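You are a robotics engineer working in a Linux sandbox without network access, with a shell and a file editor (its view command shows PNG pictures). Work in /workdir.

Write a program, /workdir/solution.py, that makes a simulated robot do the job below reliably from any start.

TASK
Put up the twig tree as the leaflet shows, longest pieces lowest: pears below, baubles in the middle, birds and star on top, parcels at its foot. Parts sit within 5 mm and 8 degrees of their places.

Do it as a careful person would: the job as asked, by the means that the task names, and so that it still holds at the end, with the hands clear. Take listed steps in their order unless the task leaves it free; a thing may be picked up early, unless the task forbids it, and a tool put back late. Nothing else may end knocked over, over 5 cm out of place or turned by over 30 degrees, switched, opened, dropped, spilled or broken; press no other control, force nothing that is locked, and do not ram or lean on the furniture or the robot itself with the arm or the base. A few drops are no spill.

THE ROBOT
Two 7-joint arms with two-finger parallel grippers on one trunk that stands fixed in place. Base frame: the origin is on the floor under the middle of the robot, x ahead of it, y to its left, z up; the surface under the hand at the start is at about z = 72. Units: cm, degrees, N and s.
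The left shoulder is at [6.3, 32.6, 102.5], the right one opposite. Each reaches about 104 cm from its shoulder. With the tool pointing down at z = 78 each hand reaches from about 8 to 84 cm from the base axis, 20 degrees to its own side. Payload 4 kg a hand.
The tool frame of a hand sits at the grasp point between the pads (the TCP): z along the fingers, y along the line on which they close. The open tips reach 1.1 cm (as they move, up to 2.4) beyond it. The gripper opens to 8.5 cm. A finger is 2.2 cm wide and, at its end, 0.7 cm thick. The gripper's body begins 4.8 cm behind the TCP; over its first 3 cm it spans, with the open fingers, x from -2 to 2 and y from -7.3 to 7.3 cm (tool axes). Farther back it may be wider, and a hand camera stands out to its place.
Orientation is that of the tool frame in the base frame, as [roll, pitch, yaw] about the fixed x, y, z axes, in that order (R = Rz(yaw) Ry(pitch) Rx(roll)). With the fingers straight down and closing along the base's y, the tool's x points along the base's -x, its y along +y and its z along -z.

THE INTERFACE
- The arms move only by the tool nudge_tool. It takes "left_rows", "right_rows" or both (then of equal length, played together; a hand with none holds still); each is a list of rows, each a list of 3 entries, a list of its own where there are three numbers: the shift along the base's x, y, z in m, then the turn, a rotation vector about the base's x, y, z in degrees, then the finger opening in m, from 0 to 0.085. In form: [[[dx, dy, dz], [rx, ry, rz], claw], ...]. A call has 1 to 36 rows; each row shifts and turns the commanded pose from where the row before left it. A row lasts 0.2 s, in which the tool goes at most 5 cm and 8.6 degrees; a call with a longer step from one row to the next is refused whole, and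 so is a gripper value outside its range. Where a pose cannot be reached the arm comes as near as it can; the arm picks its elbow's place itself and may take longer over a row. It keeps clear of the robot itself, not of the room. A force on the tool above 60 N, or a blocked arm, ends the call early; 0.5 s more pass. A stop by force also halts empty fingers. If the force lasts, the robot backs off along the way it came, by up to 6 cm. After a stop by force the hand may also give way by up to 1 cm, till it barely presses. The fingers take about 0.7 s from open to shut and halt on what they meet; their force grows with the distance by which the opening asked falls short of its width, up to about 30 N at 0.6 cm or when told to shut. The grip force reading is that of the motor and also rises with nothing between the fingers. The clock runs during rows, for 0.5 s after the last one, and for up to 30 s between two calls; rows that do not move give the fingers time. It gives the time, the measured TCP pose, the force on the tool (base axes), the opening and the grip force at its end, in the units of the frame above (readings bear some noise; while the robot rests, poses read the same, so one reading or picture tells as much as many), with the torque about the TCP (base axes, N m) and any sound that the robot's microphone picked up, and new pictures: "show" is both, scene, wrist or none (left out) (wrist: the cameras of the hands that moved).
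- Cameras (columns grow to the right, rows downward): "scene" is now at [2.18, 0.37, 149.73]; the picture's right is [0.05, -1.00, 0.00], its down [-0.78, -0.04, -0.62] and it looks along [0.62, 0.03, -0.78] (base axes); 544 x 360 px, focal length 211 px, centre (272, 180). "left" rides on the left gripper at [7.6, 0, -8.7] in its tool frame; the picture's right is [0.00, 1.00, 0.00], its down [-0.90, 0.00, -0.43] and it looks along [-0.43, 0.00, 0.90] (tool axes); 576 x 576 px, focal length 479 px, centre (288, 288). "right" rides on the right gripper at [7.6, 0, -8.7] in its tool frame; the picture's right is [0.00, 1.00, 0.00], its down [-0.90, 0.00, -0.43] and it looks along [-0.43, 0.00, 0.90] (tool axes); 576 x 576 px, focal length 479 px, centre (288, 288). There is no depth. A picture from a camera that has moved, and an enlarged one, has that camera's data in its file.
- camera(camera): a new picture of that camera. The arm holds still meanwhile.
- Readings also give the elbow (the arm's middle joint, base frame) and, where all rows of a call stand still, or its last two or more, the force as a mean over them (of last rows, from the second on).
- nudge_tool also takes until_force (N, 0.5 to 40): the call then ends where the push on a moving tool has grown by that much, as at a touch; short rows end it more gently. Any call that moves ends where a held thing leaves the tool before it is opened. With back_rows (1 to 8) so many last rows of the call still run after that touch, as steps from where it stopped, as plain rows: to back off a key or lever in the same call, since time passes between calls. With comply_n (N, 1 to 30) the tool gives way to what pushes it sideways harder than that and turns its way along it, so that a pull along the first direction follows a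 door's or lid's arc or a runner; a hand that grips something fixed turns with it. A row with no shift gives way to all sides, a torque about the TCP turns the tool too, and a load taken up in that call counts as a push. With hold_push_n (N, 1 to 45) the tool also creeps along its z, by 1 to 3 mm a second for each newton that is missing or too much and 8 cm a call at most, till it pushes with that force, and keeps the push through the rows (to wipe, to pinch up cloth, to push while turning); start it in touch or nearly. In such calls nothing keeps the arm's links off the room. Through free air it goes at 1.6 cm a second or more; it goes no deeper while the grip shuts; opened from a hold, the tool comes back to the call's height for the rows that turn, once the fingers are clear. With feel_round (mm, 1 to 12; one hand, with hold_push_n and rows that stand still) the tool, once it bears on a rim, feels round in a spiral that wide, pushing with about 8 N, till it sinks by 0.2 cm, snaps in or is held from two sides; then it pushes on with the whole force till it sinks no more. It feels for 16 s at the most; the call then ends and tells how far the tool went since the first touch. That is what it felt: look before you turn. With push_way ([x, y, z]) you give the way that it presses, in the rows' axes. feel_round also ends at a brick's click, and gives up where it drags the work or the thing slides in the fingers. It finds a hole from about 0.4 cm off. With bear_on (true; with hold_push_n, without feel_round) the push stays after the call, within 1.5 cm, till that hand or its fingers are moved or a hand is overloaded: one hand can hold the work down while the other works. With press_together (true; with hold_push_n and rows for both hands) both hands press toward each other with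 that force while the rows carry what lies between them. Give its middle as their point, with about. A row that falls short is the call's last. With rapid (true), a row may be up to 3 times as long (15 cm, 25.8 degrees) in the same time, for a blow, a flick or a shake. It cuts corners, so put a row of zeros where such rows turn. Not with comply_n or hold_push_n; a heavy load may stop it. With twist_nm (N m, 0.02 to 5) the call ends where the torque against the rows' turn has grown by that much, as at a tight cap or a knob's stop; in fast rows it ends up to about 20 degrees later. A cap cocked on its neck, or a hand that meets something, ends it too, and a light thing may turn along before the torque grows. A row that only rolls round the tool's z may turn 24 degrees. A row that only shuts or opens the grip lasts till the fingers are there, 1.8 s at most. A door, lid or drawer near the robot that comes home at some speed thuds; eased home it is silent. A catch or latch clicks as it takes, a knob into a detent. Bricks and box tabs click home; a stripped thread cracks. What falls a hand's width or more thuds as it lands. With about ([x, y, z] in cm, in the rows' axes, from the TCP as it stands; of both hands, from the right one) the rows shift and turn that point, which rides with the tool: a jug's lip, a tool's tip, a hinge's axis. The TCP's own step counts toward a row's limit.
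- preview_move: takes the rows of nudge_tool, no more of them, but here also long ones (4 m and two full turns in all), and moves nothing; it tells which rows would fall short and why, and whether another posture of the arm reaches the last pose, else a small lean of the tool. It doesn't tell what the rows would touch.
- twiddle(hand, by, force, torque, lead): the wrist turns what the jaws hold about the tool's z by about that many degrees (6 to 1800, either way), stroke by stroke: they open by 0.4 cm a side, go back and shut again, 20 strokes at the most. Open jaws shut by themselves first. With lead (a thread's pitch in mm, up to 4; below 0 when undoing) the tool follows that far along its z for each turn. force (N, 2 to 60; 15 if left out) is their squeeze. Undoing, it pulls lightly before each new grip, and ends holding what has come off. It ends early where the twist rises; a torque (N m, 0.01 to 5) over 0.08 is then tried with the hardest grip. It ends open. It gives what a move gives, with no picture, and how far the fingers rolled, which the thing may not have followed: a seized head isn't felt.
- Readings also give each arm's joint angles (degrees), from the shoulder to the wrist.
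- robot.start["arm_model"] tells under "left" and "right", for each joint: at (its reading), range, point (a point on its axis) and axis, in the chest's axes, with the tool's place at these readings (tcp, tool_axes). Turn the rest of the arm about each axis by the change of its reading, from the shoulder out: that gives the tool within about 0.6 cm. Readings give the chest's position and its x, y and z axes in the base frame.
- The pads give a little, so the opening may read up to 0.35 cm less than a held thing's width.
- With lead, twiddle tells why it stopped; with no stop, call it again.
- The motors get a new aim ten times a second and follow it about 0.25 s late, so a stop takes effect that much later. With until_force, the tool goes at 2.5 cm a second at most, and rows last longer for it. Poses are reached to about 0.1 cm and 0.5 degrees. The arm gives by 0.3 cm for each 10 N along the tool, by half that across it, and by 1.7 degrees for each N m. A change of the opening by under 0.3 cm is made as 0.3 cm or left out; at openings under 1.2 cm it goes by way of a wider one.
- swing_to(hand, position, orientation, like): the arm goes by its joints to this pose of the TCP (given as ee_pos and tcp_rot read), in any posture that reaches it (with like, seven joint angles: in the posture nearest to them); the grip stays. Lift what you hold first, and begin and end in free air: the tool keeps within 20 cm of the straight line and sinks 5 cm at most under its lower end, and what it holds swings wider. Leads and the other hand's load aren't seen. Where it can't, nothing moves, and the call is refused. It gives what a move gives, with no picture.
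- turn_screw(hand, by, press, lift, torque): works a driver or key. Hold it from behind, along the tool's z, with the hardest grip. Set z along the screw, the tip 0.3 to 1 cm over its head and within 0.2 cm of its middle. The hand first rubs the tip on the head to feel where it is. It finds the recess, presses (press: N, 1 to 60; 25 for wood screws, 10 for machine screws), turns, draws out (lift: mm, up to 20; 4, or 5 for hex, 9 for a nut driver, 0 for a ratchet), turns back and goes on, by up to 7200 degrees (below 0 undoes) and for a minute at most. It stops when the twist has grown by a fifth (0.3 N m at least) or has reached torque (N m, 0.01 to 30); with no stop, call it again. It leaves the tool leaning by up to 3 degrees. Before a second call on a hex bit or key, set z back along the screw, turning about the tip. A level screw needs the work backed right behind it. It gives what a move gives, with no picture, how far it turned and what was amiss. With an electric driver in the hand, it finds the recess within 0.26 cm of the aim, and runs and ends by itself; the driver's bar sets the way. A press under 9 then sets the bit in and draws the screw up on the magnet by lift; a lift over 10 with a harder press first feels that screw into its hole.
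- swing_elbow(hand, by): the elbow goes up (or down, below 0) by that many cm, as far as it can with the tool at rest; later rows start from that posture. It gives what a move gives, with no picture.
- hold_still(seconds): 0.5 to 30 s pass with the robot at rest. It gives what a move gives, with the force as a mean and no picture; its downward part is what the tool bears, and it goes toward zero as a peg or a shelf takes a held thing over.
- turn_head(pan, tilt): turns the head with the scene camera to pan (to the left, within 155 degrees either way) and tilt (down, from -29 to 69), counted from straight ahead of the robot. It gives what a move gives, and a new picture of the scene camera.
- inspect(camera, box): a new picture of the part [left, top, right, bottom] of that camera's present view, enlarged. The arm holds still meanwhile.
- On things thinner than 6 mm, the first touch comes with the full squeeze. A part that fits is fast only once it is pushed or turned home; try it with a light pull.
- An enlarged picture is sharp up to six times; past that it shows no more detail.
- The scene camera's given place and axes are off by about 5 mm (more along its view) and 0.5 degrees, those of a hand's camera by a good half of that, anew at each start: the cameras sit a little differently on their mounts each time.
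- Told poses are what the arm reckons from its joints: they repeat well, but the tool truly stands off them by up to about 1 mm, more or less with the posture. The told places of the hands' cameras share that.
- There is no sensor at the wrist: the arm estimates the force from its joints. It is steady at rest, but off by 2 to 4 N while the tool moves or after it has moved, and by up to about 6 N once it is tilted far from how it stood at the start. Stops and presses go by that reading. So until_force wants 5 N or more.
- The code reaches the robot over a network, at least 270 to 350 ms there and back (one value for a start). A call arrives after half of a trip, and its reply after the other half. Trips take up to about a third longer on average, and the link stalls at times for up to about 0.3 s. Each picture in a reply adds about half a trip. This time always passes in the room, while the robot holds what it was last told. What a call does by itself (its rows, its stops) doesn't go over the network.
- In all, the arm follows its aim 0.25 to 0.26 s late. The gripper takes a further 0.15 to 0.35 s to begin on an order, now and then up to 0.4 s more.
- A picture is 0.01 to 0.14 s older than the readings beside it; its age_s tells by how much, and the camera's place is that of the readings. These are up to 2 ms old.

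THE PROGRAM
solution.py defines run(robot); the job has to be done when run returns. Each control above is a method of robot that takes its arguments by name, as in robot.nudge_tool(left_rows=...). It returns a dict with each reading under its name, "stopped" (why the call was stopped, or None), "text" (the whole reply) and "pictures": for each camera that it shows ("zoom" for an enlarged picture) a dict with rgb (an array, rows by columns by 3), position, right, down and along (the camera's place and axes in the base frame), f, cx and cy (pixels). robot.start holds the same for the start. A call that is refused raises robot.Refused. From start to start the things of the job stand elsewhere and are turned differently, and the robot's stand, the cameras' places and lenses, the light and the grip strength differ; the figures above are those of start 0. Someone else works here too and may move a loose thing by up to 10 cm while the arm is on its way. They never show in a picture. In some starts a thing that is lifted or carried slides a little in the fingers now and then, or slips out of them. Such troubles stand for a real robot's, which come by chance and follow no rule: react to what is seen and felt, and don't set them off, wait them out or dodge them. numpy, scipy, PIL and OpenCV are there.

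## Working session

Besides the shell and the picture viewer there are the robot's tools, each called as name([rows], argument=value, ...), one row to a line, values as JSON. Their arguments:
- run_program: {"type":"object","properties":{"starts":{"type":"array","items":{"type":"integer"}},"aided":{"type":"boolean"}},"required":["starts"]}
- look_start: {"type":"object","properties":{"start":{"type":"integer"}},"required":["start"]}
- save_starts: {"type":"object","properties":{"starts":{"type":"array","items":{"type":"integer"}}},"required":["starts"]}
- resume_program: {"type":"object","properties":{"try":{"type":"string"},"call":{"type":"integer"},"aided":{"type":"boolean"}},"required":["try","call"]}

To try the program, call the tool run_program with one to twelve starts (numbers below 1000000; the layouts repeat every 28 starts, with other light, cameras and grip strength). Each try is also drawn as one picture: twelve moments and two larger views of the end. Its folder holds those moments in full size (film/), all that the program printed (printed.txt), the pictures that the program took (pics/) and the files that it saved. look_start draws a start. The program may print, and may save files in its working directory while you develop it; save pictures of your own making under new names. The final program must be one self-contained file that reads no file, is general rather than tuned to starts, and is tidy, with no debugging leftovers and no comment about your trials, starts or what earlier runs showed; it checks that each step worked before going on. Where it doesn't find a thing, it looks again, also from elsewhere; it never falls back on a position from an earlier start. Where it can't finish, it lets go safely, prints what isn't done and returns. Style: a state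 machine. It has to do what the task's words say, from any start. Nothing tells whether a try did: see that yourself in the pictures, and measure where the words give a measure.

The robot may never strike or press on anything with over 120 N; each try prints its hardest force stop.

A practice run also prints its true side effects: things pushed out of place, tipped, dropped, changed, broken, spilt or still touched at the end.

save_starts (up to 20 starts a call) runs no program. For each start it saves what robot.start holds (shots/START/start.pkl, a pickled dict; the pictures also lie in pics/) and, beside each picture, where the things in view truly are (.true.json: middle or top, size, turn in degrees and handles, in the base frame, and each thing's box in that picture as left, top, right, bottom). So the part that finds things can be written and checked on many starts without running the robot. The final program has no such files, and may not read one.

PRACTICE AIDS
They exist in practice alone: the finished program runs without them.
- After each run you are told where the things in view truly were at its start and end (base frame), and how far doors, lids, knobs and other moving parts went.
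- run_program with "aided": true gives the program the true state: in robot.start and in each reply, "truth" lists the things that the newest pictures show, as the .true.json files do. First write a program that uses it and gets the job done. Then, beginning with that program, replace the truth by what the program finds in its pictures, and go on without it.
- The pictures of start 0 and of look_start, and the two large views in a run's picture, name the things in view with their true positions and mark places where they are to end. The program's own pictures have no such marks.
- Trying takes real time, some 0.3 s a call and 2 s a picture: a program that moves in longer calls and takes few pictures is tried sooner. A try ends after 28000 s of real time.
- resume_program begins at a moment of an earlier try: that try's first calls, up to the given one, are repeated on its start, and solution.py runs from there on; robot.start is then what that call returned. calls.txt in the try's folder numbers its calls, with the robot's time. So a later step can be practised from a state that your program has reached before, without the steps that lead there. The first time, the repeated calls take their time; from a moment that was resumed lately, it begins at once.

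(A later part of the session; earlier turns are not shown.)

```bash
cd /workdir && cat src/c_fit.py src/d_find.py
```

```text
# ---------------------------------------------------------------------------
# Pictures, and fitting shapes to the edges in them.
# ---------------------------------------------------------------------------

FREE, UPRIGHT, FIXED = (2, 2, 2, 30, 30, 30), (2, 2, 0.05, 0.2, 0.2, 30), (0.001,) * 6
CONTRAST = np.array([[0.3, 0.45, 0.25], [2.2, -2.2, 0.0], [0.0, 1.6, -1.6]], np.float32)


class View:
    """A picture with its camera. `masks` lists (shape, pose) of what stands in front of the scene."""

    def __init__(self, picture, correction=None, hand=None, masks=()):
        self.rgb = np.ascontiguousarray(picture["rgb"], np.uint8)
        told = pose(picture["position"], frame(picture["along"], picture["down"]))
        self.told = told
        self.pose = told if correction is None else told @ correction
        self.f = float(picture["f"])
        self.centre = np.array([picture["cx"] - 0.5, picture["cy"] - 0.5])
        self.size = np.array(self.rgb.shape[1::-1])
        self.hand = hand
        self.masks = list(masks)
        self._levels = {}

    @property
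    def eye(self):
        return self.pose[:3, 3]

    def local(self, points):
        return (points - self.eye) @ self.pose[:3, :3]

    def project(self, points):
        p = self.local(np.asarray(points, float))
        return self.centre + self.f * p[..., :2] / np.maximum(p[..., 2:], 0.1)

    def inside(self, pixels, border=2):
        return ((pixels >= border) & (pixels < self.size - 1 - border)).all(-1)

    def ray(self, pixels):
        flat = (np.asarray(pixels, float) - self.centre) / self.f
        return unit(np.concatenate([flat, np.ones_like(flat[..., :1])], -1) @ self.pose[:3, :3].T)

    def on_level(self, pixels, z):
        ray = self.ray(pixels)
        return self.eye + ray * (z - self.eye[2]) / np.minimum(ray[..., 2:], -1e-3)

    def scale(self, point):
        """Pixels per cm at this point."""
        return self.f / max(self.local(point)[2], 1.0)

    def level(self, k):
        """The picture, halved k times, in channels that stress changes of hue."""
        if k not in self._levels:
            if k == 0:
                rooted = np.sqrt(self.rgb.astype(np.float32) * np.float32(1 / 255) + np.float32(0.02))
                self._levels[0] = cv2.GaussianBlur(cv2.transform(rooted, CONTRAST), (0, 0), 0.7)
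            else:
                self._levels[k] = cv2.pyrDown(self.level(k - 1))
        return self._levels[k]

    def hidden(self, points, others=()):
        """Which points are covered by the masks or by these other (shape, pose)."""
        covered = np.zeros(len(points), bool)
        for shape, place in self.masks + list(others):
            back = inv(place)
            eye, local = apply(back, self.eye), apply(back, points)
            sight = unit(local - eye)
            near = np.linalg.norm(np.cross(sight, shape.centre - eye), axis=1) < shape.radius
            if near.any():
                covered[near] |= shape.crossings(eye, local[near]).min(1) < 0.997
        return covered


class Outline:
    """Points on the edges of a shape that a view can see, with their normals in the picture."""

    def __init__(self, shape, place, view, spacing, others=()):
        ends, owners = [], []
        for k, points in enumerate(shape.solids):
            if k not in shape.blind:
                pixels = view.project(apply(place, points)).astype(np.float32)
                loop = points[cv2.convexHull(pixels, returnPoints=False)[:, 0]]
                ends.append(np.stack([loop, np.roll(loop, -1, axis=0)], 1))
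                owners.append(np.full(len(loop), k))
        eye = apply(inv(place), view.eye)
        facing = (unit(eye - shape.marks[:, 0]) * shape.marks[:, 2]).sum(1) > 0.15
        ends = np.vstack(ends + [shape.marks[facing, :2]])
        owners = np.concatenate(owners + [np.full(facing.sum(), -1)])
        pixels = view.project(apply(place, ends))
        sides = pixels[:, 1] - pixels[:, 0]
        lengths = np.linalg.norm(sides, axis=1) / np.where(owners < 0, 0.7 * spacing, spacing)
        run = np.cumsum(lengths)
        stops = np.arange(0.5, run[-1], max(1.0, run[-1] / 3000))
        side = np.searchsorted(run, stops)
        share = 1 - (run[side] - stops) / lengths[side]
        points = ends[side, 0] + share[:, None] * (ends[side, 1] - ends[side, 0])
        normals = unit(sides[side])[:, ::-1] * [1, -1]
        owners = owners[side]
        world = apply(place, points)
        keep = view.inside(view.project(world), 4) & (view.local(world)[:, 2] > 1)
        points, normals, owners, world = points[keep], normals[keep], owners[keep], world[keep]
        if len(points):
            entry = shape.crossings(eye, points)
            entry[np.flatnonzero(owners >= 0), owners[owners >= 0]] = np.inf
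            sunk = (1 - entry) * np.linalg.norm(points - eye, axis=1)[:, None]
            alike = (shape.paints[owners][:, None] == shape.paints) & (owners >= 0)[:, None]
            keep = ~((sunk > 0.08) | (alike & (sunk > -0.5))).any(1) & ~view.hidden(world, others)
            points, normals, owners = points[keep], normals[keep], owners[keep]
        self.points, self.normals, self.owners = points, normals, owners


def find_edges(view, pixels, normals, reach):
    """The three strongest edges within `reach` pixels along each normal: offsets and strengths (0 to 1)."""
    k = int(np.clip(np.log2(max(reach, 1) / 6), 0, 4))
    step = 2.0 ** k
    half = int(np.ceil(reach / step)) + 2
    line = pixels[:, None] / step + np.arange(-half, half + 1)[:, None] * normals[:, None]
    sideways = 1.5 * normals[:, None, ::-1] * [1, -1]
    profile = sum(cv2.remap(view.level(k), (line + s * sideways).astype(np.float32), None, cv2.INTER_LINEAR,
                            borderMode=cv2.BORDER_REPLICATE) for s in (-1, 0, 1)) / 3
    slope = np.linalg.norm(profile[:, 2:] - profile[:, :-2], axis=2)
    before, here, after = slope[:, :-2], slope[:, 1:-1], slope[:, 2:]
    peaks = np.where((here >= before) & (here > after), here, 0)
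    offsets = np.arange(2 - half, half - 1) + 0.5 * (before - after) / np.minimum(before - 2 * here + after, -1e-9)
    best = np.argsort(-peaks, axis=1)[:, :3]
    peaks = np.take_along_axis(peaks, best, 1) ** 2
    offsets = np.where(peaks > 0, np.take_along_axis(offsets, best, 1), 0)
    return offsets * step, peaks / (peaks + 0.035 ** 2)


class Body:
    """A shape with a pose to be fitted to these views. `slack` gives how far it may lie from its first pose:
    cm along, then degrees about, the `axes` (those of the base frame if left out)."""

    def __init__(self, shape, place, views, slack=FREE, axes=None, pivot=None):
        self.shape, self.pose, self.first, self.views = shape, place.copy(), place.copy(), list(views)
        self.pivot = shape.centre if pivot is None else np.asarray(pivot, float)
        axes = np.kron(np.eye(2), np.eye(3) if axes is None else axes)
        self.prior = axes @ np.diag(np.r_[slack[:3], np.radians(slack[3:])] ** -2.0) @ axes.T
        self.score, self.scores, self.spread = 0.0, [], np.full(6, np.inf)

    def drift(self):
        return np.r_[apply(self.pose, self.pivot) - apply(self.first, self.pivot),
                     cv2.Rodrigues(self.pose[:3, :3] @ self.first[:3, :3].T)[0][:, 0]]

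    def move(self, step):
        rot, centre = cv2.Rodrigues(step[3:].copy())[0], apply(self.pose, self.pivot)
        self.pose = pose(centre + step[:3] - rot @ centre, rot) @ self.pose


def fit(bodies, reaches=(0.5, 0.25, 0.12, 0.06), others=(), loose=(), count=120):
    """Moves the bodies till their outlines lie on the pictures' edges, searching `reaches` cm wide in turn.

    `loose` lists (views, slack): groups of views whose camera may shift and turn by so much, together.
    Returns the correction found for each group. Each body gets a score: the share of its outline confirmed.
    """
    size = 6 * (len(bodies) + len(loose))
    group = {id(view): k for k, (members, _) in enumerate(loose) for view in members}
    corrections = [np.eye(4) for _ in loose]
    for reach in reaches:
        sights = []
        for b, body in enumerate(bodies):
            rest = [(other.shape, other.pose) for other in bodies if other is not body] + list(others)
            for view in body.views:
                scale = view.scale(apply(body.pose, body.shape.centre))
                spacing = np.clip(scale * body.shape.radius * 7 / count, 2.0, 14.0)
                outline = Outline(body.shape, body.pose, view, spacing, rest)
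                if len(outline.points) > 3:
                    pixels = view.project(apply(body.pose, outline.points))
                    width = max(reach * scale, 2.5)
                    offsets, strengths = find_edges(view, pixels, outline.normals, width)
                    found = (pixels * outline.normals).sum(1)[:, None] + offsets
                    sights.append((b, view, outline, found, strengths, width, scale))
        for narrowing in (0.8, 0.55, 0.4, 0.3):
            normal, pull = np.zeros((size, size)), np.zeros(size)
            for b, view, outline, found, strengths, width, scale in sights:
                body, rot = bodies[b], view.pose[:3, :3]
                world = apply(body.pose, outline.points)
                local = view.local(world)
                flat = local[:, :2] / local[:, 2:]
                misses = found - ((view.centre + view.f * flat) * outline.normals).sum(1)[:, None]
                trust = strengths / (1 + (misses / (width * narrowing)) ** 2) ** 2
                pick = np.arange(len(world)), trust.argmax(1)
                weight = trust[pick] / (width * 0.6) ** 2
                slope = np.column_stack([outline.normals, -(flat * outline.normals).sum(1)]) * view.f / local[:, 2:]
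                rows = np.zeros((len(world), size))
                rows[:, 6 * b:6 * b + 3] = slope @ rot.T
                rows[:, 6 * b + 3:6 * b + 6] = np.cross(world - apply(body.pose, body.pivot), slope @ rot.T)
                if id(view) in group:
                    c = 6 * (len(bodies) + group[id(view)])
                    rows[:, c:c + 6] = -np.hstack([slope, np.cross(local, slope)])
                normal += rows.T @ (rows * weight[:, None])
                pull += rows.T @ (weight * misses[pick])
            priors = [(body.prior, body.drift()) for body in bodies]
            priors += [(np.diag(np.r_[slack[:3], np.radians(slack[3:])] ** -2.0),
                        np.r_[t[:3, 3], cv2.Rodrigues(t[:3, :3])[0][:, 0]])
                       for (_, slack), t in zip(loose, corrections)]
            for k, (prior, drift) in enumerate(priors):
                normal[6 * k:6 * k + 6, 6 * k:6 * k + 6] += prior
                pull[6 * k:6 * k + 6] -= prior @ drift
            steps = np.linalg.solve(normal, pull).reshape(-1, 6)
            for body, step in zip(bodies, steps):
                body.move(step)
            for k, step in enumerate(steps[len(bodies):]):
                change = pose(step[:3], cv2.Rodrigues(step[3:].copy())[0])
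                corrections[k] = corrections[k] @ change
                for view in loose[k][0]:
                    view.pose = view.pose @ change
    spreads = np.sqrt(np.diag(np.linalg.inv(normal))).reshape(-1, 6)
    for b, body in enumerate(bodies):
        hits = {}
        for _, view, outline, found, strengths, width, scale in (s for s in sights if s[0] == b):
            misses = found - (view.project(apply(body.pose, outline.points)) * outline.normals).sum(1)[:, None]
            hits[id(view)] = (strengths * (np.abs(misses) < max(1.2, 0.035 * scale))).max(1)
        body.scores = [float(hits[id(v)].mean()) if id(v) in hits else None for v in body.views]
        body.seen = [len(hits.get(id(v), ())) for v in body.views]
        body.score = float(np.concatenate(list(hits.values())).mean()) if hits else 0.0
        body.spread = spreads[b]
    return corrections


# ---------------------------------------------------------------------------
# Finding things: paints in the pictures, their evidence in space, and a search for each kind's pose.
# ---------------------------------------------------------------------------

SURE = 0.42
TABLE_TINT = np.array([-0.1, 0.24])
# Paint, weight, then the mean and the spread of (magenta, warmth, brightness), taken against the table's.
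PALETTE = [
    (PLAIN, 20, -0.005, 0.015, 0.0, 0.018, 0.03, 0.1), (PLAIN, 8, 0.02, -0.04, 0.1, 0.016, 0.032, 0.12),
    (PLAIN, 6, 0.01, 0.0, -0.3, 0.021, 0.042, 0.2), (PLAIN, 0.5, -0.01, 0.1, -0.8, 0.03, 0.08, 0.4),
    (BARK, 1.4, 0.13, -0.02, -0.3, 0.028, 0.07, 0.25), (BARK, 0.8, 0.12, 0.13, -1.0, 0.04, 0.1, 0.35),
    (GOLD, 0.3, -0.25, 0.23, 0.45, 0.09, 0.16, 0.2), (GOLD, 0.4, -0.41, 0.7, -0.28, 0.11, 0.17, 0.3),
    (GOLD, 0.4, -0.88, 1.4, -0.72, 0.2, 0.25, 0.3),
    (WHITE, 1, 0.06, -0.23, 0.6, 0.035, 0.04, 0.2), (WHITE, 1, 0.0, -0.14, -0.03, 0.045, 0.045, 0.22),
    (RED, 0.3, 1.3, 0.9, -0.63, 0.25, 0.2, 0.35), (RED, 0.3, 0.85, 0.44, 0.06, 0.2, 0.15, 0.25),
    (BLUE, 0.2, 0.01, -0.88, 0.36, 0.08, 0.2, 0.2), (BLUE, 0.3, 0.03, -1.37, -0.69, 0.1, 0.28, 0.4),
    (PURPLE, 0.3, 1.0, -0.6, -0.2, 0.2, 0.1, 0.5),
    (GREEN, 2, -0.52, -0.19, -0.15, 0.09, 0.05, 0.2), (GREEN, 0.3, -0.4, -0.15, -0.7, 0.15, 0.08, 0.4),
    (WOOD, 2, -0.035, 0.2, 0.4, 0.025, 0.055, 0.13), (WOOD, 0.4, -0.13, 0.04, 0.44, 0.05, 0.07, 0.09),
    (WOOD, 0.5, -0.06, 0.36, -0.23, 0.03, 0.08, 0.3), (BLACK, 1, 0.07, -0.33, -0.5, 0.04, 0.05, 0.35),
]
TINT_LOW, TINT_STEP, TINT_CELLS = np.array([-1.3, -1.9, -2.2]), np.array([0.015, 0.03, 0.08]), (190, 124, 42)


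@functools.cache
def paint_table():
    """The likeliest paint for each cell of the tint space."""
    axes = np.ix_(*[low + step * (np.arange(n) + 0.5) for low, step, n in zip(TINT_LOW, TINT_STEP, TINT_CELLS)])
    best, table = np.zeros(TINT_CELLS), np.zeros(TINT_CELLS, np.uint8)
    for paint, weight, *numbers in PALETTE:
        far = sum(((axis - mean) / spread) ** 2 for axis, mean, spread in zip(axes, numbers, numbers[3:]))
        odds = weight / np.prod(numbers[3:]) * (1 + far / 10) ** -6.5
        table[odds > best] = paint
        best = np.maximum(best, odds)
    return table


def tints(view):
    """Each pixel's magenta, warmth and brightness, against those of the table in the same picture."""
    logs = np.log(cv2.GaussianBlur(view.rgb.astype(np.float32), (0, 0), 0.8) + 4)
    tint = cv2.transform(logs, np.array([[1, -2, 1], [1, 0, -1], [1 / 3, 1 / 3, 1 / 3]], np.float32))
    sample = tint[::6, ::6].reshape(-1, 3)
    sample = sample[(np.abs(sample[:, :2] - TABLE_TINT) < [0.14, 0.15]).all(1)]
    return tint - (np.median(sample, axis=0) if len(sample) > 200 else np.r_[TABLE_TINT, 4.8]).astype(np.float32)


def silhouette(view, solids, margin):
    """The pixels that these (shape, pose) cover, and so many more around them."""
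    covered = np.zeros(view.rgb.shape[:2], np.uint8)
    for shape, place in solids:
        for points in (apply(place, solid) for solid in shape.solids):
            if view.local(points)[:, 2].min() > 1:
                loop = cv2.convexHull(view.project(points).astype(np.int32))
                cv2.fillConvexPoly(covered, loop, 1)
                cv2.polylines(covered, [loop], True, 1, 2 * margin + 1)
    return covered > 0


def paint_map(view, table=None, known=()):
    """The paint at each pixel; UNSEEN on the robot, beyond the table's outline and on known things."""
    cells = np.clip((tints(view) - TINT_LOW) / TINT_STEP, 0, np.subtract(TINT_CELLS, 1)).astype(np.intp)
    paints = paint_table()[cells[..., 0], cells[..., 1], cells[..., 2]]
    paints[silhouette(view, view.masks, 4)] = UNSEEN
    racks = [(shape, place) for shape, place in known if WOOD in shape.paints]
    if racks:
        paints[(paints == WOOD) & ~silhouette(view, racks, 3)] = GOLD
    for shape, place in known:
        covered = silhouette(view, [(shape, place)], 2)
        if covered.any():
            paints[covered & np.isin(paints, list({WHITE, *shape.paints} - {PLAIN, WOOD}))] = UNSEEN
    if table is not None:
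        coarse = np.stack(np.meshgrid(*[np.arange(2, n, 4) for n in view.size]), -1)
        beyond = table_margin(table, view.on_level(coarse, TABLE)) < 0
        paints[beyond.repeat(4, 0).repeat(4, 1)[:view.size[1], :view.size[0]]] = UNSEEN
    return paints


def tally(views, maps, corner, step, nx, ny):
    """How many views show each paint at each cell of a level grid."""
    counts = np.zeros((UNSEEN, ny * nx), np.float32)
    for view, paints in zip(views, maps):
        lens = np.array([[view.f, 0, view.centre[0]], [0, view.f, view.centre[1]], [0, 0, 1]])
        warp = lens @ np.column_stack([view.pose[0, :3] * step, view.pose[1, :3] * step, view.local(corner)])
        layer = cv2.warpPerspective(paints, warp, (nx, ny), flags=cv2.INTER_NEAREST | cv2.WARP_INVERSE_MAP,
                                    borderValue=UNSEEN).ravel()
        seen = np.flatnonzero(layer != UNSEEN)
        counts[layer[seen], seen] += 1
    return counts.reshape(UNSEEN, ny, nx)


def table_outline(views):
    """The near right and far left corner of the table top, as far as the views show it."""
    def extent(lines):
        return np.median([np.flatnonzero(line)[[0, -1]] for line in lines if line.any()], axis=0).astype(int)

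    corner = np.array([0, -80, TABLE])
    counts = tally(views, [paint_map(view) for view in views], corner, 0.5, 260, 320)
    labels, count = ndimage.label(ndimage.binary_opening(counts[PLAIN] > 0.5 * counts.sum(0), np.ones((5, 5))))
    if not count:
        raise Trouble("the table is not to be seen")
    top = labels == 1 + np.bincount(labels.ravel())[1:].argmax()
    near, far = extent(top)
    return corner[:2] + 0.5 * np.column_stack([(near, far), extent(top.T[near + 6:near + 30])])


def table_margin(table, points):
    """How far inside the table's outline these points are."""
    return np.minimum(points[..., :2] - table[0], table[1] - points[..., :2]).min(-1)


class Volume:
    """For each paint and each small cell of a box: how well the views agree that the cell has that paint."""

    STEP = 0.3

    def __init__(self, views, low, high, table, known=()):
        self.views, self.low, self.known = list(views), np.asarray(low, float), list(known)
        nx, ny, nz = self.cells = np.ceil((high - self.low) / self.STEP).astype(int)
        self.evidence = np.zeros((UNSEEN, nz, ny, nx), np.int8)
        self._peaks = {}
        maps = [paint_map(view, table, [thing.solid for thing in known]) for view in views]
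        for k in range(nz):
            corner = self.low + k * self.STEP * EZ
            counts = tally(views, maps, corner, self.STEP, nx, ny)
            seen = counts.sum(0)
            votes = 0.8 * counts + 0.2 * seen - 1.2 * counts[PLAIN]
            votes[STEEL] = 0.7 * counts[WHITE] + 0.3 * seen
            if corner[2] > TABLE + 2.4:
                votes[BARK] -= 1.2 * counts[WOOD]
            self.evidence[:, k] = 100 * votes / (seen + 0.3)

    def peaks(self, paint, width):
        """Places where a lump of this paint, about so wide, stands out; the clearest first."""
        if (paint, width) not in self._peaks:
            size = (int(width / self.STEP) | 1,) * 2
            smooth = np.array([cv2.blur(layer.astype(np.int16), size) for layer in self.evidence[paint]])
            smooth = (smooth[:-2] + smooth[1:-1] + smooth[2:]) // 3
            cells = np.argwhere(smooth > 25)
            cells = cells[np.argsort(-smooth[tuple(cells.T)])]
            places, found = self.low + self.STEP * (cells[:, ::-1] + EZ), []
            while len(places) and len(found) < 150:
                found.append(places[0])
                places = places[(((places - places[0]) * [1, 1, 0.5]) ** 2).sum(1) > max(width, 1.2) ** 2]
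            found = np.reshape(found, (-1, 3))
            for shape, place in (thing.solid for thing in self.known):
                found = found[shape.heights(apply(inv(place), found)) > 0.2]
            self._peaks[paint, width] = found
        return self._peaks[paint, width]

    def score(self, kind, rots, origins):
        """The mean evidence at the kind's probes, for stacks of rotations and origins."""
        spots = (np.reshape(rots, (-1, 3)).astype(np.float32) @ (kind.probes.T / self.STEP)).reshape(*rots.shape[:-1], -1)
        spots += ((origins - self.low) / self.STEP + 0.5)[..., None].astype(np.float32)
        sunk = np.maximum(TABLE - self.low[2] - self.STEP * (spots[..., 2, :].min(-1) - 0.5), 0)
        index = kind.probe_paints.astype(np.int32)
        for k in (2, 1, 0):
            index = index * int(self.cells[k]) + spots[..., k, :].clip(0, self.cells[k] - 1).astype(np.int32)
        return self.evidence.take(index).mean(-1) / 100 - 0.3 * sunk

    def guesses(self, kind, count, level=None):
        """Rough poses for things of this kind, the likeliest first; upright ones if a level is given."""
        rng, upright = np.random.default_rng(0), level is not None
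        anchor, paint, width = kind.anchor
        tried = np.array([turn(EZ * yaw) for yaw in range(0, 360, 6)])
        if not upright:
            tried = all_turns(3000 if kind.shape.radius > 3 else 300)
        rots, origins = [], []
        for place in self.peaks(paint, width)[:20 * count]:
            at = place - tried @ anchor
            if upright:
                at[:, 2] = level
            best = np.argsort(-self.score(kind, tried, at))[:5]
            rots, origins = rots + list(tried[best]), origins + list(at[best])
        if not rots:
            return []
        rots, origins = np.array(rots), np.array(origins)
        freedom = np.array([1, 1, 0, 0, 0, 1] if upright else [1] * 6) * np.repeat([1, 1.5 / kind.shape.radius], 3)
        for size in np.geomspace(0.5 * max(width, 1.0), 0.08, 10):
            steps = rng.normal(size=(32, 6)) * freedom * size * (np.arange(32) > 0)[:, None]
            new_rots = Rotation.from_rotvec(steps[:, 3:]).as_matrix() @ rots[:, None]
            new_origins = (origins + rots @ kind.shape.centre)[:, None] + steps[:, :3] - new_rots @ kind.shape.centre
            scores = self.score(kind, new_rots, new_origins)
            rows = np.argsort(-scores.max(1))[:max(20 * count, int(0.8 * len(rots)))]
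            pick = rows, scores[rows].argmax(1)
            rots, origins, scores = new_rots[pick], new_origins[pick], scores[pick]
        guesses = []
        for place, score in zip(map(pose, origins, rots), scores):
            rivals = [other for other in guesses if np.linalg.norm(apply(place, anchor) - apply(other, anchor)) < 2 * width + 1]
            if score > 0.15 and len(rivals) < 3 - upright and all(kind.apart(place, other) > 1.5 for other in rivals):
                guesses.append(place)
        return guesses[:count]


@functools.cache
def all_turns(count):
    return Rotation.random(count, random_state=0).as_matrix()


def best_views(views, shape, place, count):
    """The views that show most of a shape at this pose, at the largest size."""
    points = apply(place, shape.points[::max(1, len(shape.points) // 24)])
    shown = []
    for view in views:
        inside = view.inside(view.project(points))
        share = (inside & ~view.hidden(points)).mean() if inside.any() else 0
        shown.append(share ** 2 * view.scale(points.mean(0)))
    return [views[k] for k in np.argsort(shown)[::-1][:count] if shown[k] > 0.1 * max(shown)]


class Thing:
    """A thing on the table: its kind, its pose, and how well the pictures bear that out."""

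    def __init__(self, kind, place, merit=0.0, upright=False):
        self.kind, self.pose, self.merit, self.upright = kind, place, merit, upright

    @property
    def solid(self):
        return self.kind.shape, self.pose

    @property
    def centre(self):
        return apply(self.pose, self.kind.shape.centre)

    def overlaps(self, other):
        if np.linalg.norm(self.centre - other.centre) > self.kind.shape.radius + other.kind.shape.radius:
            return False
        return any((a.kind.shape.heights(apply(inv(a.pose) @ b.pose, b.kind.probes)) < 0).mean() > 0.2
                   for a, b in ((self, other), (other, self)))


def sighting(volume, kind, place, upright, reaches):
    """A thing fitted to the volume's views from this pose on. An upright one is given more credit."""
    body = Body(kind.shape, place, best_views(volume.views, kind.shape, place, 5), UPRIGHT if upright else FREE)
    fit([body], reaches, [thing.solid for thing in volume.known])
    colour = volume.score(kind, body.pose[:3, :3], body.pose[:3, 3])
    sunk = max(TABLE - 0.2 - apply(body.pose, kind.shape.firm_points)[:, 2].min(), 0)
    thing = Thing(kind, body.pose, (body.score + 0.08 * upright - sunk) * np.sqrt(max(colour, 0)), upright)
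    thing.dev = (body.score, colour)  #D
    return thing


def jolted(kind, place, upright, rng):
    """The pose, moved and turned a little at random; now and then also rolled about the thing's length."""
    step = rng.normal(size=6) * ([1, 1, 0, 0, 0, 1] if upright else 1) * np.repeat([0.25, 12], 3)
    middle = kind.probes.mean(0)
    length = np.linalg.svd(kind.probes - middle)[2][0]
    roll = rng.uniform(-180, 180) if not upright and rng.random() < 0.5 else 0
    return shifted(place @ pose(middle, turn(roll * length)) @ pose(rot=turn(step[3:])) @ pose(-middle), step[:3])


def find(volume, wanted):
    """Things of the wanted kinds (a kind may be listed twice), the best founded first; some may be missing."""
    def chosen():
        missing, found = list(wanted), []
        for thing in sorted(seen, key=lambda thing: -thing.merit):
            if thing.kind in missing and thing.merit > 0.2 and not any(map(thing.overlaps, volume.known + found)):
                missing.remove(thing.kind)
                found.append(thing)
        return found

    seen, rng = [], np.random.default_rng(0)
    for kind in dict.fromkeys(wanted):
        standing = TABLE - kind.shape.points[:, 2].min()
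        reaches = (1.5, 0.8, 0.4, 0.2) if kind.flat else (0.8, 0.5, 0.3, 0.15)
        for level in (standing,) if kind.flat else (standing, RACK_TOP, None):
            count = (2 if level else 4) * wanted.count(kind) + 2
            seen += [sighting(volume, kind, place, bool(level), reaches) for place in volume.guesses(kind, count, level)]
    for thing in chosen():
        for k in range(0 if thing.merit > 0.7 else 3 if thing.merit > 0.55 else 18):
            upright = thing.upright and (thing.kind.flat or k % 3 == 0)
            place = jolted(thing.kind, thing.pose, upright, rng)
            seen.append(sighting(volume, thing.kind, place, upright, (0.8, 0.5, 0.3, 0.15)))
            thing = max(thing, seen[-1], key=lambda thing: thing.merit)
    DEV.seen = seen  #D
    return chosen()


def search(views, low, high, table, wanted, known):
    """Finds the wanted things in a box. What is found for sure is masked, and the rest is looked for again."""
    found, missing = [], list(wanted)
    while missing:
        more = find(Volume(views, low, high, table, known + found), missing)
        sure = [thing for thing in more if thing.merit > SURE]
        if not sure:
            return found + more
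        found += sure
        for thing in sure:
            missing.remove(thing.kind)
    return found


MOUNT_SLACK = (0.4, 0.4, 0.6, 0.5, 0.5, 0.5)


def mount_by_fingers(view):
    """How a hand's camera really sits on its mount, from a view of its own fingers."""
    view.masks, found = [], []
    for offset in itertools.product((0, -0.4, 0.4), (0, -0.4, 0.4), (0,)):
        view.pose = view.told @ pose(offset)
        fingers = Body(finger_shape(view.width), view.tool, [view], FIXED)
        fit([fingers], (0.5, 0.3, 0.2, 0.1, 0.05, 0.03), loose=[([view], MOUNT_SLACK)], count=300)
        found.append((fingers.score, view.pose))
        if fingers.score > 0.88:
            break
    score, view.pose = max(found, key=lambda pair: pair[0])
    DEV.log("fingers", score, len(found))  #D
    return inv(view.told) @ view.pose


def refine_mounts(arms, finger_views, views, things):
    """Makes the two hand cameras agree, by their own fingers and by large things that both see."""
    bodies = [Body(finger_shape(view.width), view.tool, [view], FIXED) for view in finger_views]
    for thing in things:
        sights = [best_views([v for v in views if v.hand is arm], *thing.solid, 5) for arm in arms]
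        bodies.append(Body(*thing.solid, sum(sights, []), UPRIGHT))
    groups = [([v for v in finger_views + views if v.hand is arm], MOUNT_SLACK) for arm in arms]
    for arm, correction in zip(arms, fit(bodies, (0.2, 0.1, 0.06, 0.04), loose=groups, count=300)):
        arm.mount = arm.mount @ correction
    for thing, body in zip(things, bodies[len(finger_views):]):
        thing.pose = body.pose
```

```bash
cd /workdir && cat src/e_arm.py src/f_route.py && cat tools/common.py tools/detect.py tools/dev.py tools/load.py tools/worlds.py tools/build.py tools/surveys.py exp/e5.py
```

```text
# ---------------------------------------------------------------------------
# The arms: kinematics, and the robot's controls.
# ---------------------------------------------------------------------------

UPPER_ARM, FOREARM, WRIST_TO_TCP = 42.08, 31.43, 30.95
JOINT_LOW = np.array([-172, -123, -172, 14, -172, 10, -171])
JOINT_HIGH = np.array([172, 123, 172, 142, 172, 114, 171])
SWIVEL = 55.0
DOWN = np.diag([-1.0, 1.0, -1.0])
CAMERA = pose((7.6, 0, -8.63), frame((-0.431, 0, 0.902), (-0.902, 0, -0.431)))


class Arm:
    """One arm with its hand and camera."""

    def __init__(self, robot, name):
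        self.robot, self.name = robot, name
        self.side = 1 if name == "left" else -1
        model = robot.start["arm_model"][name]
        chest = pose(robot.start["chest position"], np.transpose(robot.start["chest axes"]))
        self.rest_joints = np.array(model["at"], float)
        self.rest_points, self.rest_axes = apply(chest, model["point"]), unit(model["axis"]) @ chest[:3, :3].T
        self.rest_tool = chest @ pose(model["tcp"], frame(model["tool_axes"][2], model["tool_axes"][1]))
        self.skews = np.cross(np.eye(3), self.rest_axes[:, None])
        self.shoulder = self.rest_points[1]
        self.home = pose((40, 42 * self.side, 100), DOWN)
        self.mount = np.eye(4)
        self.other = self.load = None
        self.read(robot.start)
        self.opening = min(self.width, 8.5)

    def read(self, reply):
        def reading(key):
            return np.array(reply[f"{self.name}_{key}"], float)

        self.tool = pose(reading("ee_pos"), Rotation.from_euler("xyz", reading("tcp_rot"), degrees=True).as_matrix())
        self.joints = reading("joint angles")
        self.width, self.force = float(reading("width")), reading("wrist_force")

    def chain(self, joints):
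        """The tool's pose, and a point on each joint's axis, and those axes."""
        change = np.radians(joints - self.rest_joints)[:, None, None]
        links = np.tile(np.eye(4), (7, 1, 1))
        links[:, :3, :3] += np.sin(change) * self.skews + (1 - np.cos(change)) * self.skews @ self.skews
        links[:, :3, 3] = self.rest_points - (links[:, :3, :3] @ self.rest_points[..., None])[..., 0]
        for k in range(1, 7):
            links[k] = links[k - 1] @ links[k]
        points = (links[:, :3, :3] @ self.rest_points[..., None])[..., 0] + links[:, :3, 3]
        return links[6] @ self.rest_tool, points, (links[:, :3, :3] @ self.rest_axes[..., None])[..., 0]

    def swivel_axes(self, wrist):
        line = unit(wrist - self.shoulder)
        up = unit(EZ - line[..., 2:] * line)
        return line, up, self.side * np.cross(up, line)

    def swivel(self, joints):
        """How far the elbow leans outward from its highest place."""
        elbow, wrist = self.chain(joints)[1][[3, 5]]
        _, up, out = self.swivel_axes(wrist)
        return float(np.degrees(np.arctan2((elbow - self.shoulder) @ out, (elbow - self.shoulder) @ up)))

    def postures(self, tools, swivel=SWIVEL):
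        """Joint angles, to a few degrees, for a stack of tool poses. Out of reach, the elbow's angle is 0."""
        def between(a, b, axis):
            return np.arctan2((np.cross(a, b) * axis).sum(-1), (a * b).sum(-1))

        tools = np.asarray(tools)
        hand = tools[..., :3, 2]
        wrist = tools[..., :3, 3] - WRIST_TO_TCP * hand
        span = np.linalg.norm(wrist - self.shoulder, axis=-1, keepdims=True).clip(12, UPPER_ARM + FOREARM - 1e-3)
        line, up, out = self.swivel_axes(wrist)
        along = (UPPER_ARM ** 2 - FOREARM ** 2 + span ** 2) / (2 * span)
        cos, sin, _ = bearing(swivel)
        upper = unit(along * line + np.sqrt(UPPER_ARM ** 2 - along ** 2) * (cos * up + sin * out))
        fore = unit(span * line - UPPER_ARM * upper)
        hinges = [unit(np.cross(a, b)) for a, b in ((EZ, upper), (upper, fore), (fore, hand))]
        return [-self.side, 1, self.side, 1, self.side, 1, self.side] * np.degrees(np.stack([
            between(EY, hinges[0], EZ), between(EZ, upper, hinges[0]), between(hinges[0], hinges[1], upper),
            between(upper, fore, hinges[1]), between(hinges[1], hinges[2], fore), between(fore, hand, hinges[2]),
            between(hinges[2], -tools[..., :3, 1], hand)], -1))

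    def ease(self, tools):
        """By how many degrees the joints stay clear of their limits, over the usual range of the elbow."""
        return np.min([joint_room(self.postures(tools, SWIVEL + more)) for more in (-10, 10)], axis=0)

    def follow(self, joints, path):
        """The postures along a path, as the robot picks them (least joint motion); None past a limit."""
        postures = []
        for target in path:
            for share in (0.5, 1.0):
                tool, points, axes = self.chain(joints)
                jacobian = np.hstack([np.cross(axes, tool[:3, 3] - points), axes]).T
                error = np.r_[target[:3, 3] - tool[:3, 3], cv2.Rodrigues(target[:3, :3] @ tool[:3, :3].T)[0][:, 0]]
                joints = joints + share * np.degrees(jacobian.T @ np.linalg.solve(jacobian @ jacobian.T, error))
            if joint_room(joints) < min(0, joint_room(self.joints) - 0.5):
                return None
            postures.append(joints)
        return postures

    def spine(self, joints):
        """Points along the arm's links, from the middle of the upper arm to the back of the hand."""
        tool, points, _ = self.chain(joints)
        corners = [points[2], points[3], points[5], apply(tool, (0, 0, -20))]
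        return np.vstack([np.linspace(a, b, n) for a, b, n in zip(corners, corners[1:], (5, 8, 4))])

    def call(self, control, **arguments):
        try:
            reply = getattr(self.robot, control)(**arguments)
        except self.robot.Refused as refusal:
            raise Trouble(f"{control} was refused: {refusal}") from refusal
        for arm in (self, self.other):
            if f"{arm.name}_ee_pos" in reply:
                arm.read(reply)
        return reply

    def play(self, path, start=None, **options):
        """Runs through these poses, a row each. Returns why the robot stopped early, or None."""
        poses = [self.tool if start is None else start] + list(path)
        rows = [[((b[:3, 3] - a[:3, 3]) / 100).tolist(), turn_vector(b[:3, :3] @ a[:3, :3].T).tolist(),
                 self.opening / 100] for a, b in zip(poses, poses[1:])]
        for k in range(0, len(rows), 36):
            stopped = self.call("nudge_tool", **{f"{self.name}_rows": rows[k:k + 36]}, **options)["stopped"]
            if stopped:
                return stopped
        return None

    def slide(self, target, step=2.0, **options):
        """Goes straight to a pose."""
        return self.play(glide(self.tool, target, step, min(8.0, 4 * step)), **options)

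    def grip(self, opening):
        self.opening = float(np.clip(opening, 0, 8.5))
        self.play([self.tool])

    def swing(self, target):
        """Goes to a pose by its joints, to end in the usual posture."""
        self.call("swing_to", hand=self.name, position=target[:3, 3].tolist(),
                  orientation=Rotation.from_matrix(target[:3, :3]).as_euler("xyz", degrees=True).tolist(),
                  like=self.postures(target).tolist())

    def set_elbow(self, joints):
        """Swings the elbow to where it is in this posture."""
        rise = self.chain(joints)[1][3, 2] - self.chain(self.joints)[1][3, 2]
        if abs(rise) > 1:
            self.call("swing_elbow", hand=self.name, by=float(rise))

    def masks(self):
        """This arm as (shape, pose), for what it hides in a picture."""
        elbow, wrist = self.chain(self.joints)[1][[3, 5]]
        links = [(rod(elbow, wrist, 6, 5.5, 8), BLACK), (rod(wrist, apply(self.tool, (0, 0, -20)), 5.5, 4.5, 8), BLACK)]
        return [(gripper(self.width), self.tool), (Shape(links), np.eye(4))]

    def picture(self, target=None, radius=0.0):
        """A picture from this hand, enlarged to show `radius` around the target if one is given."""
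        zoom, lens = 1, self.robot.start["pictures"][self.name]
        size = len(lens["rgb"])
        if target is not None:
            local = apply(inv(self.tool @ CAMERA @ self.mount), target)
            zoom = max([1] + [z for z in (1.5, 2, 3, 4) if size / z > 2 * radius * lens["f"] / local[2]])
        if zoom > 1:
            side = int(size / zoom)
            corner = np.clip(size / 2 + lens["f"] * local[:2] / local[2] - side / 2, 0, size - side).astype(int)
            shot = self.call("inspect", camera=self.name, box=[*corner.tolist(), *(corner + side).tolist()])
            picture = shot["pictures"]["zoom"]
        else:
            picture = self.call("camera", camera=self.name)["pictures"][self.name]
        view = View(picture, self.mount, self, [(gripper(self.width), self.tool)] + self.other.masks())
        view.tool, view.width = self.tool, self.width
        DEV.view(view)  #D
        return view


def joint_room(joints):
    return np.minimum(joints - JOINT_LOW, JOINT_HIGH - joints).min(-1)


def swing_and_roll(a, b):
    """The turn from pose a to pose b: the swing of the z axis (a rotation vector), and the roll about it."""
    swing = unit(np.cross(a[:3, 2], b[:3, 2])) * angle(a[:3, 2], b[:3, 2])
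    return swing, yaw_of((turn(swing) @ a[:3, :3]).T @ b[:3, :3])


def glide(a, b, step=4.0, turn_step=8.0, laps=0):
    """Poses on the straight way from a to b, with `laps` more full turns about the tool's axis."""
    swing, roll = swing_and_roll(a, b)
    roll += 360 * laps
    shift = b[:3, 3] - a[:3, 3]
    count = int(max(np.linalg.norm(shift) / step, np.hypot(np.linalg.norm(swing), roll) / turn_step)) + 1
    return [pose(a[:3, 3] + t * shift, turn(t * swing) @ a[:3, :3] @ turn(t * roll * EZ))
            for t in np.arange(1, count + 1) / count]


# ---------------------------------------------------------------------------
# Keeping clear of things, and finding ways through the air.
# ---------------------------------------------------------------------------

AMPLE = 3.0
ROBOT_FRONT = 17.0


class Clutter:
    """What stands around, as clouds of (points, pad): each point keeps things off by its pad."""

    def __init__(self, clouds):
        clouds = list(clouds) + [(np.zeros((1, 3)), 0.0)]
        self.points = np.vstack([points for points, _ in clouds]).astype(np.float32)
        self.pads = np.concatenate([np.full(len(points), pad, np.float32) for points, pad in clouds])
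        self.squares = (self.points ** 2).sum(1)

    def room(self, shape, place, table=True):
        """How far a shape at this pose stays from everything, up to AMPLE."""
        centre = apply(place, shape.centre).astype(np.float32)
        near = self.squares - 2 * self.points @ centre + centre @ centre < (shape.radius + AMPLE + self.pads) ** 2
        local, pads = apply(inv(place), self.points[near]), self.pads[near]
        near = (np.abs(local - shape.centre) - shape.half).max(1, initial=0) < AMPLE + pads
        room = (shape.heights(local[near]) - pads[near]).min(initial=AMPLE)
        low = apply(place, shape.firm_points).min(0)
        return float(min(room, low[0] - ROBOT_FRONT, low[2] - TABLE if table else AMPLE))

    def arm_room(self, spine):
        high = self.points[:, 2] + self.pads > spine[:, 2].min() - 6 - AMPLE
        spans = cdist(spine, self.points[high]) - self.pads[high]
        return float(min(spans.min(initial=99), spine[:, 2].min() - TABLE) - 6)

    def hand_room(self, arm, tool):
        """The room around a hand at this pose, with what it carries."""
        room = self.room(gripper(arm.width), tool)
        return min(room, self.room(arm.load.kind.shape, tool @ arm.load.in_hand)) if arm.load else room


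def detours(start, goal, home):
    """Lists of poses to pass through on the way to the goal, the plain ones first."""
    def raised(end, z, back):
        inward = unit((home[:3, 3] - end[:3, 3]) * [1, 1, 0])
        return shifted(end, back * inward + max(z - end[2, 3], 0) * EZ)

    yield []
    top = max(start[2, 3], goal[2, 3])
    for z, back in ((top, 0), (top + 5, 0), (top + 10, 0), (top + 5, 10), (top + 16, 5), (top + 10, 20), (106, 12)):
        first, last = raised(start, z, back), raised(goal, z, back)
        yield from ([first], [last], [first, last])
    out, into = shifted(start, -8 * start[:3, 2]), shifted(goal, -8 * goal[:3, 2])
    yield [out, into]
    rng = np.random.default_rng(0)
    for k in range(24):
        middle = home[:3, 3] + (rng.uniform(-1, 1, 3) * [12, 22, 10] if k else 0)
        first, last = (out, into) if k % 2 else (raised(start, top + 6, 4), raised(goal, top + 6, 4))
        yield [first, pose(middle, start[:3, :3]), pose(middle, goal[:3, :3]), last]
        yield [first, pose(middle, DOWN @ turn(EZ * rng.uniform(-180, 180))), last]


def lay_path(arm, corners, swivel, step):
    """Poses through the corners, rolling the way that keeps the last joint off its stop, with a rest at each."""
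    path, roll_joint = [], arm.joints[6]
    for a, b in zip(corners, corners[1:]):
        wanted = arm.postures(b, swivel)[6]
        laps = round((arm.side * (wanted - roll_joint) - swing_and_roll(a, b)[1]) / 360)
        if max(gap(a, b)) > 0.01 or laps:
            path += path[-1:] + glide(a, b, step, laps=laps)
        roll_joint = wanted
    return path or corners[-1:]


def find_route(arm, goal, clutter, then=(), step=4.0, tries=None):
    """A posture to set out from and a path to the goal, from which the arm can go on through `then`; or None."""
    def clear(path):
        for a, b in zip([arm.tool] + path, path):
            for tool in glide(a, b, 2.2, 6):
                need = min([1.5] + [0.8 * room for end, room in ends if gap(tool, end)[0] < 6])
                if clutter.hand_room(arm, tool) < need - 0.02:
                    return False
        return True

    ends = [(end, clutter.hand_room(arm, end)) for end in (arm.tool, goal)]
    swivel = arm.swivel(arm.joints)
    starts = [arm.joints] if 30 < swivel < 85 else []
    for wanted in (SWIVEL, 80, 35):
        if abs(wanted - swivel) > 12 and swivel > 0:
            guess = arm.joints + wrap(arm.postures(arm.tool, wanted) - arm.postures(arm.tool, swivel))
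            starts += (arm.follow(guess, [arm.tool] * 2) or [])[1:]
    arm_need = min(1.0, clutter.arm_room(arm.spine(arm.joints)) - 0.3)
    for corners in itertools.islice(detours(arm.tool, goal, arm.home), tries):
        path = lay_path(arm, [arm.tool] + corners + [goal], np.clip(swivel, 40, 70), step)
        if joint_room(arm.postures(path) * [1, 1, 1, 1, 1, 1, 0]).min() < -12 or not clear(path):
            continue
        ways = []
        for start in starts or [arm.joints]:
            postures = arm.follow(start, path + list(then))
            if postures and all(clutter.arm_room(arm.spine(q)) > arm_need for q in postures[::-2]):
                ways.append((max(abs(arm.swivel(q) - SWIVEL) for q in postures[::-3]), start))
                if ways[-1][0] < 32:
                    break
        stray, start = min(ways, key=lambda way: way[0], default=(np.inf, None))
        if stray < max(48, abs(swivel - SWIVEL) + 3):
            return start, path
    return None


import pickle,json,sys,time,glob,os
os.environ.setdefault('OPENBLAS_NUM_THREADS','1')
for _f in sorted(glob.glob('/workdir/src/[a-z]_*.py')):
    exec(compile(open(_f).read(),_f,'exec'))
np.set_printoptions(precision=3,suppress=True,linewidth=170)
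def draw(view,items,sz=None,gamma=0.75,spacing=3,others=()):
    im=(255*(view.rgb/255.)**gamma).astype(np.uint8); k=1
    if sz: k=sz/im.shape[0]; im=cv2.resize(im,None,fx=k,fy=k,interpolation=cv2.INTER_AREA if k<1 else cv2.INTER_CUBIC)
    cols=[(0,255,255),(255,0,255),(0,255,0),(255,0,0)]
    for i,(sh,T) in enumerate(items):
        o=Outline(sh,T,view,spacing/k,[x for j,x in enumerate(items) if j!=i]+list(others))
        for p in ((view.project(apply(T,o.points))+0.5)*k-0.5).round().astype(int):
            if 0<=p[0]<im.shape[1] and 0<=p[1]<im.shape[0]: im[p[1],p[0]]=cols[i%4]
    return im
def sheet(ims,cols=4,name='a',labels=None):
    ims=[i.copy() for i in ims]
    if labels:
        for im,l in zip(ims,labels): cv2.putText(im,str(l),(4,14),0,0.45,(255,255,0),1)
    H=max(i.shape[0] for i in ims); W=max(i.shape[1] for i in ims)
    ims=[np.pad(i,((0,H-i.shape[0]),(0,W-i.shape[1]),(0,0))) for i in ims]
    while len(ims)%cols: ims.append(np.zeros_like(ims[0]))
    cv2.imwrite(f'/workdir/view/{name}.png',np.vstack([np.hstack(ims[i:i+cols]) for i in range(0,len(ims),cols)])[...,::-1])
def triang(views,pix):
    A=np.zeros((3,3));b=np.zeros(3)
    for v,p in zip(views,pix):
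        r=v.ray(p); M=np.eye(3)-np.outer(r,r); A+=M; b+=M@v.eye
    X=np.linalg.solve(A,b); return X,[float(np.linalg.norm(np.cross(v.ray(p),X-v.eye)).round(3)) for v,p in zip(views,pix)]
class _Dev:
    def log(s,*a): pass
    def view(s,v): pass
    def dump(s,r): pass
DEV=_Dev()
def crop(view,things,sz=200,pad=1.25,others=()):
    sh,T=things[0]; c=apply(T,sh.centre); r=max(sh.radius*pad,2.2)*view.scale(c); p=view.project(c); k=sz/(2*r)
    M=np.array([[k,0,sz/2-k*p[0]],[0,k,sz/2-k*p[1]]]); im=cv2.warpAffine((255*(view.rgb/255.)**0.75).astype(np.uint8),M,(sz,sz),flags=cv2.INTER_CUBIC if k>1 else cv2.INTER_LINEAR)
    for i,(sh,T) in enumerate(things):
        o=Outline(sh,T,view,3/k,list(others)+[x for j,x in enumerate(things) if j!=i])
        for q in (view.project(apply(T,o.points))*k+M[:,2]).round().astype(int):
            if 0<=q.min() and q.max()<sz: im[q[1],q[0]]=[(0,255,255),(255,0,255),(0,255,0)][i%3]
    return im
exec(open('/workdir/tools/surveys.py').read())
PARTS=PARCELS+TRUNKS+2*BRANCHES+[STAR]+2*ORNAMENTS
KINDS={k.name:k for k in PARTS+[BASE,LEAFLET]+RACKS}
def detect(n,verbose=True):
    V=views_of(run_of(n)); A=list(ARMS.values()); F=[V[0],V[13]]; S=V[1:13]+V[14:]; ts=[time.time()]
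    for a,v in zip(A,F): a.mount=mount_by_fingers(v)
    for v in S: v.pose=v.told@v.hand.mount
    ts.append(time.time())
    table=table_outline(S); DEV.table=table
    lo,hi=table; vol=None
    big=search(S,(*lo,73),(*hi,77.5),table,[BASE]+RACKS,[])
    refine_mounts(A,F,S,big)
    big+=find(Volume(S,(*lo,73),(*hi,80),table,big),[LEAFLET])
    parts=search(S,(*lo,72.15),(*hi,82),table,PARTS,big); ts.append(time.time())
    DEV.ts=ts[-1]-ts[0]
    return V,S,vol,big,parts
def report(n,big,parts):
    T=truth(n); errs=[]; bad=[]
    for t in T:
        c=[p for p in big+parts if t['name'].split()[-1] in p.kind.name and (t['name'].split()[0] in p.kind.name or t['name'].split()[0] in('tree','tiny'))]
        if not c: continue
        p=min(c,key=lambda p:np.linalg.norm(p.centre-t['centre'])); P=p.kind.shape.firm_points; ce=apply(p.pose,(P.min(0)+P.max(0))/2)
        if 'parcel' in t['name']: ce=apply(p.pose,(0,0,1.2))
        e=np.linalg.norm(ce-t['centre']); tilt=angle(p.pose[:3,2],EZ); dy=wrap((yaw_of(p.pose)-t['yaw'])*(p.kind.folds))/(p.kind.folds or 1)
        errs.append(e)
        if e>0.6 or abs(tilt-t['tilt'])>6 or abs(dy)>6: bad.append(f"{t['name']} e{e:.1f} t{tilt:.0f}/{t['tilt']} y{dy:.0f}")
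    miss=[BASE,LEAFLET]+RACKS+PARTS
    for p in big+parts: miss.remove(p.kind)
    print(n,f'{DEV.ts:.0f}s e{np.median(errs):.2f}','MISS'*bool(miss),*[k.name for k in miss],'|',*bad[:4],'|',*[f'{p.kind.name} {p.dev[0]:.2f}/{p.dev[1]:.2f}' for p in big+parts if p.merit<0.48 and p.kind is not LEAFLET or p.merit<0.3],flush=True)
if __name__=='__main__':
    for n in map(int,sys.argv[1:]):
        V,S,vol,big,parts=detect(n); report(n,big,parts)
        pickle.dump(([(t.kind.name,t.pose,t.dev,t.upright) for t in big+parts],[a.mount for a in ARMS.values()],DEV.table),open(f'/workdir/view/world{n}.pkl','wb'))
import pickle,time,traceback
np.set_printoptions(precision=2,suppress=True,linewidth=200)
def show(T): return np.r_[T[:3,3],turn_vector(T[:3,:3])]
class Dev:
    def __init__(s): s.out=None; s.n=0; s.clock=0; s.calls=0; s.on=True
    def log(s,*a):
        if not s.on: return
        if s.out is None: s.out=open('out.txt','w'); s.t0=time.time()
        print(f'[{s.calls} {s.clock:.0f}s r{time.time()-s.t0:.0f} c{time.process_time():.0f}]',*a,file=s.out,flush=True)
    def dump(s,rec):
        if not s.on: return
        with open('log.pkl','ab') as f: pickle.dump(rec,f)
    def view(s,v):
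        v.n=s.n; s.n+=1; a=v.hand
        s.dump(('view',v.n,dict(call=s.calls,hand=a.name,told=v.told,mount=a.mount,f=v.f,centre=v.centre,tool=v.tool,width=v.width,otool=a.other.tool,owidth=a.other.width,ojoints=a.other.joints,joints=a.joints,jpg=cv2.imencode('.png',v.rgb)[1] if KEEP else None)))
KEEP=True
DEV=Dev()
_call=Arm.call
def _logged(self,control,**kw):
    r=_call(self,control,**kw); DEV.calls+=1; DEV.clock=r.get('clock',DEV.clock); DEV.reply=r
    if r.get('stopped'): DEV.log('  stopped:',self.name,r['stopped'],self.force)
    for l in r.get('text','').split('\n'):
        if 'sound' in l.lower() or 'short' in l.lower(): DEV.log('  text:',l[:200])
    return r
Arm.call=_logged
exec(open('/workdir/tools/common.py').read()); exec(open('/workdir/tools/shapefit.py').read())
class FakeRobot:
    class Refused(Exception): pass
    def __init__(s,n=3): s.start=pickle.load(open(f'/workdir/shots/{n}/start.pkl','rb'))
def arms(n=3):
    r=FakeRobot(n); L,R=Arm(r,'left'),Arm(r,'right'); L.other,R.other=R,L; return {'left':L,'right':R}
ARMS=arms()
def records(d):
    out=[]
    with open(f'/workdir/runs/{d}/log.pkl','rb') as f:
        while True:
            try: out.append(pickle.load(f))
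            except EOFError: return out
def mkview(r,mount=None):
    a=ARMS[r['hand']]; o=a.other; o.joints,o.tool,o.width=r['ojoints'],r['otool'],r['owidth']; T=r['told']
    v=View(dict(rgb=cv2.imdecode(r['jpg'],1),position=T[:3,3],along=T[:3,2],down=T[:3,1],f=r['f'],cx=r['centre'][0]+.5,cy=r['centre'][1]+.5),r['mount'] if mount is None else mount,a,[(gripper(r['width']),r['tool'])]+o.masks())
    v.tool,v.width=r['tool'],r['width']; return v
def views_of(d): return [mkview(r[2]) for r in records(d) if r[0]=='view']
_n=__name__; __name__='x'; exec(open('/workdir/tools/detect.py').read()); __name__=_n
def load_things(n):
    things,mounts,table=pickle.load(open(f'/workdir/view/world{n}.pkl','rb')); out=[]
    for nm,p,d,u in things: out.append(Thing(KINDS[nm],p,0.7,u)); out[-1].dev=d
    return out,table
COL=[(90,90,90),(140,80,40),(230,170,0),(255,255,255),(255,0,0),(0,0,255),(160,0,255),(0,160,0),(255,190,150),(0,0,0),(220,220,255)]
def topmap(things,table,k=2.6,label=''):
    im=np.full((int(90*k),int(115*k),3),30,np.uint8); px=lambda P:(np.column_stack([58-P[:,1],110-P[:,0]])*k).round().astype(np.int32)
    c=px(np.array(table)); cv2.rectangle(im,tuple(c[0].tolist()),tuple(c[1].tolist()),(150,150,140),-1)
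    for W,paint in sorted([(apply(t.pose,P),p) for t in things for P,p in zip(t.kind.shape.solids,t.kind.shape.paints)],key=lambda i:i[0][:,2].max()): cv2.fillConvexPoly(im,cv2.convexHull(px(W)),COL[paint])
    for x in (40,60): im[int((110-x)*k),::6]=(0,255,255)
    im[::6,int(58*k)]=(0,255,255); cv2.putText(im,str(label),(4,14),0,0.5,(255,255,0),1); return im
"""python3 tools/build.py [final] [extra files...] -> solution.py"""
import sys,glob,re
args=sys.argv[1:]; final='final' in args; args=[a for a in args if a!='final']
text=''.join(open(f).read().rstrip('\n')+'\n\n\n' for f in sorted(glob.glob('/workdir/src/[a-z]_*.py')))
if final: text=''.join(l for l in text.splitlines(True) if not l.rstrip().endswith('#D'))
else: text+=open('/workdir/tools/dev.py').read()+'\n'+''.join(open(a).read()+'\n' for a in args)
text=text.rstrip('\n')+'\n'
compile(text,'solution.py','exec'); open('/workdir/solution.py','w').write(text); print(len(text.splitlines()),'lines')
exec(open('/workdir/tools/load.py').read())
def run_of(n): return f"{'010' if n<10 else '011' if n<19 else '012'}_start{n}"
def truth(n):
    out={}
    for f in glob.glob(f'/workdir/shots/{n}/pics/*.true.json'):
        for t in json.load(open(f))['things']: out[(t['name'],tuple(t['centre']))]=t
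    return list(out.values())
def run(robot):
    L,R=Arm(robot,'left'),Arm(robot,'right'); L.other,R.other=R,L
    for a in (L,R): a.swing(a.home)
    def go(a,T):
        r=find_route(a,T,Clutter([(a.other.spine(a.other.joints),8)]))
        if r is None: DEV.log('no path',show(T)); return False
        if r[0] is not a.joints: T0=a.tool; s0=a.swivel(a.joints); a.set_elbow(r[0]); DEV.log('elbow',s0,a.swivel(r[0]),a.swivel(a.joints),gap(T0,a.tool))
        q=a.follow(a.joints,r[1]); a.play(r[1]); DEV.log(T[:3,3],a.joints,a.joints-q[-1] if q else None,round(a.swivel(a.joints)),a.tool[:3,3]-T[:3,3]); return True
    for a in (L,R):
        a.grip(3.0); a.picture(); a.grip(8.5)
        for k,x in enumerate((36,48,60,70)):
            for y in ((46,28,10) if k%2==0 else (10,28,46)):
                if go(a,pose((x,y*a.side,100),turn(EY*-(15 if x>65 else 0))@DOWN)): a.picture()
        go(a,a.home)
```

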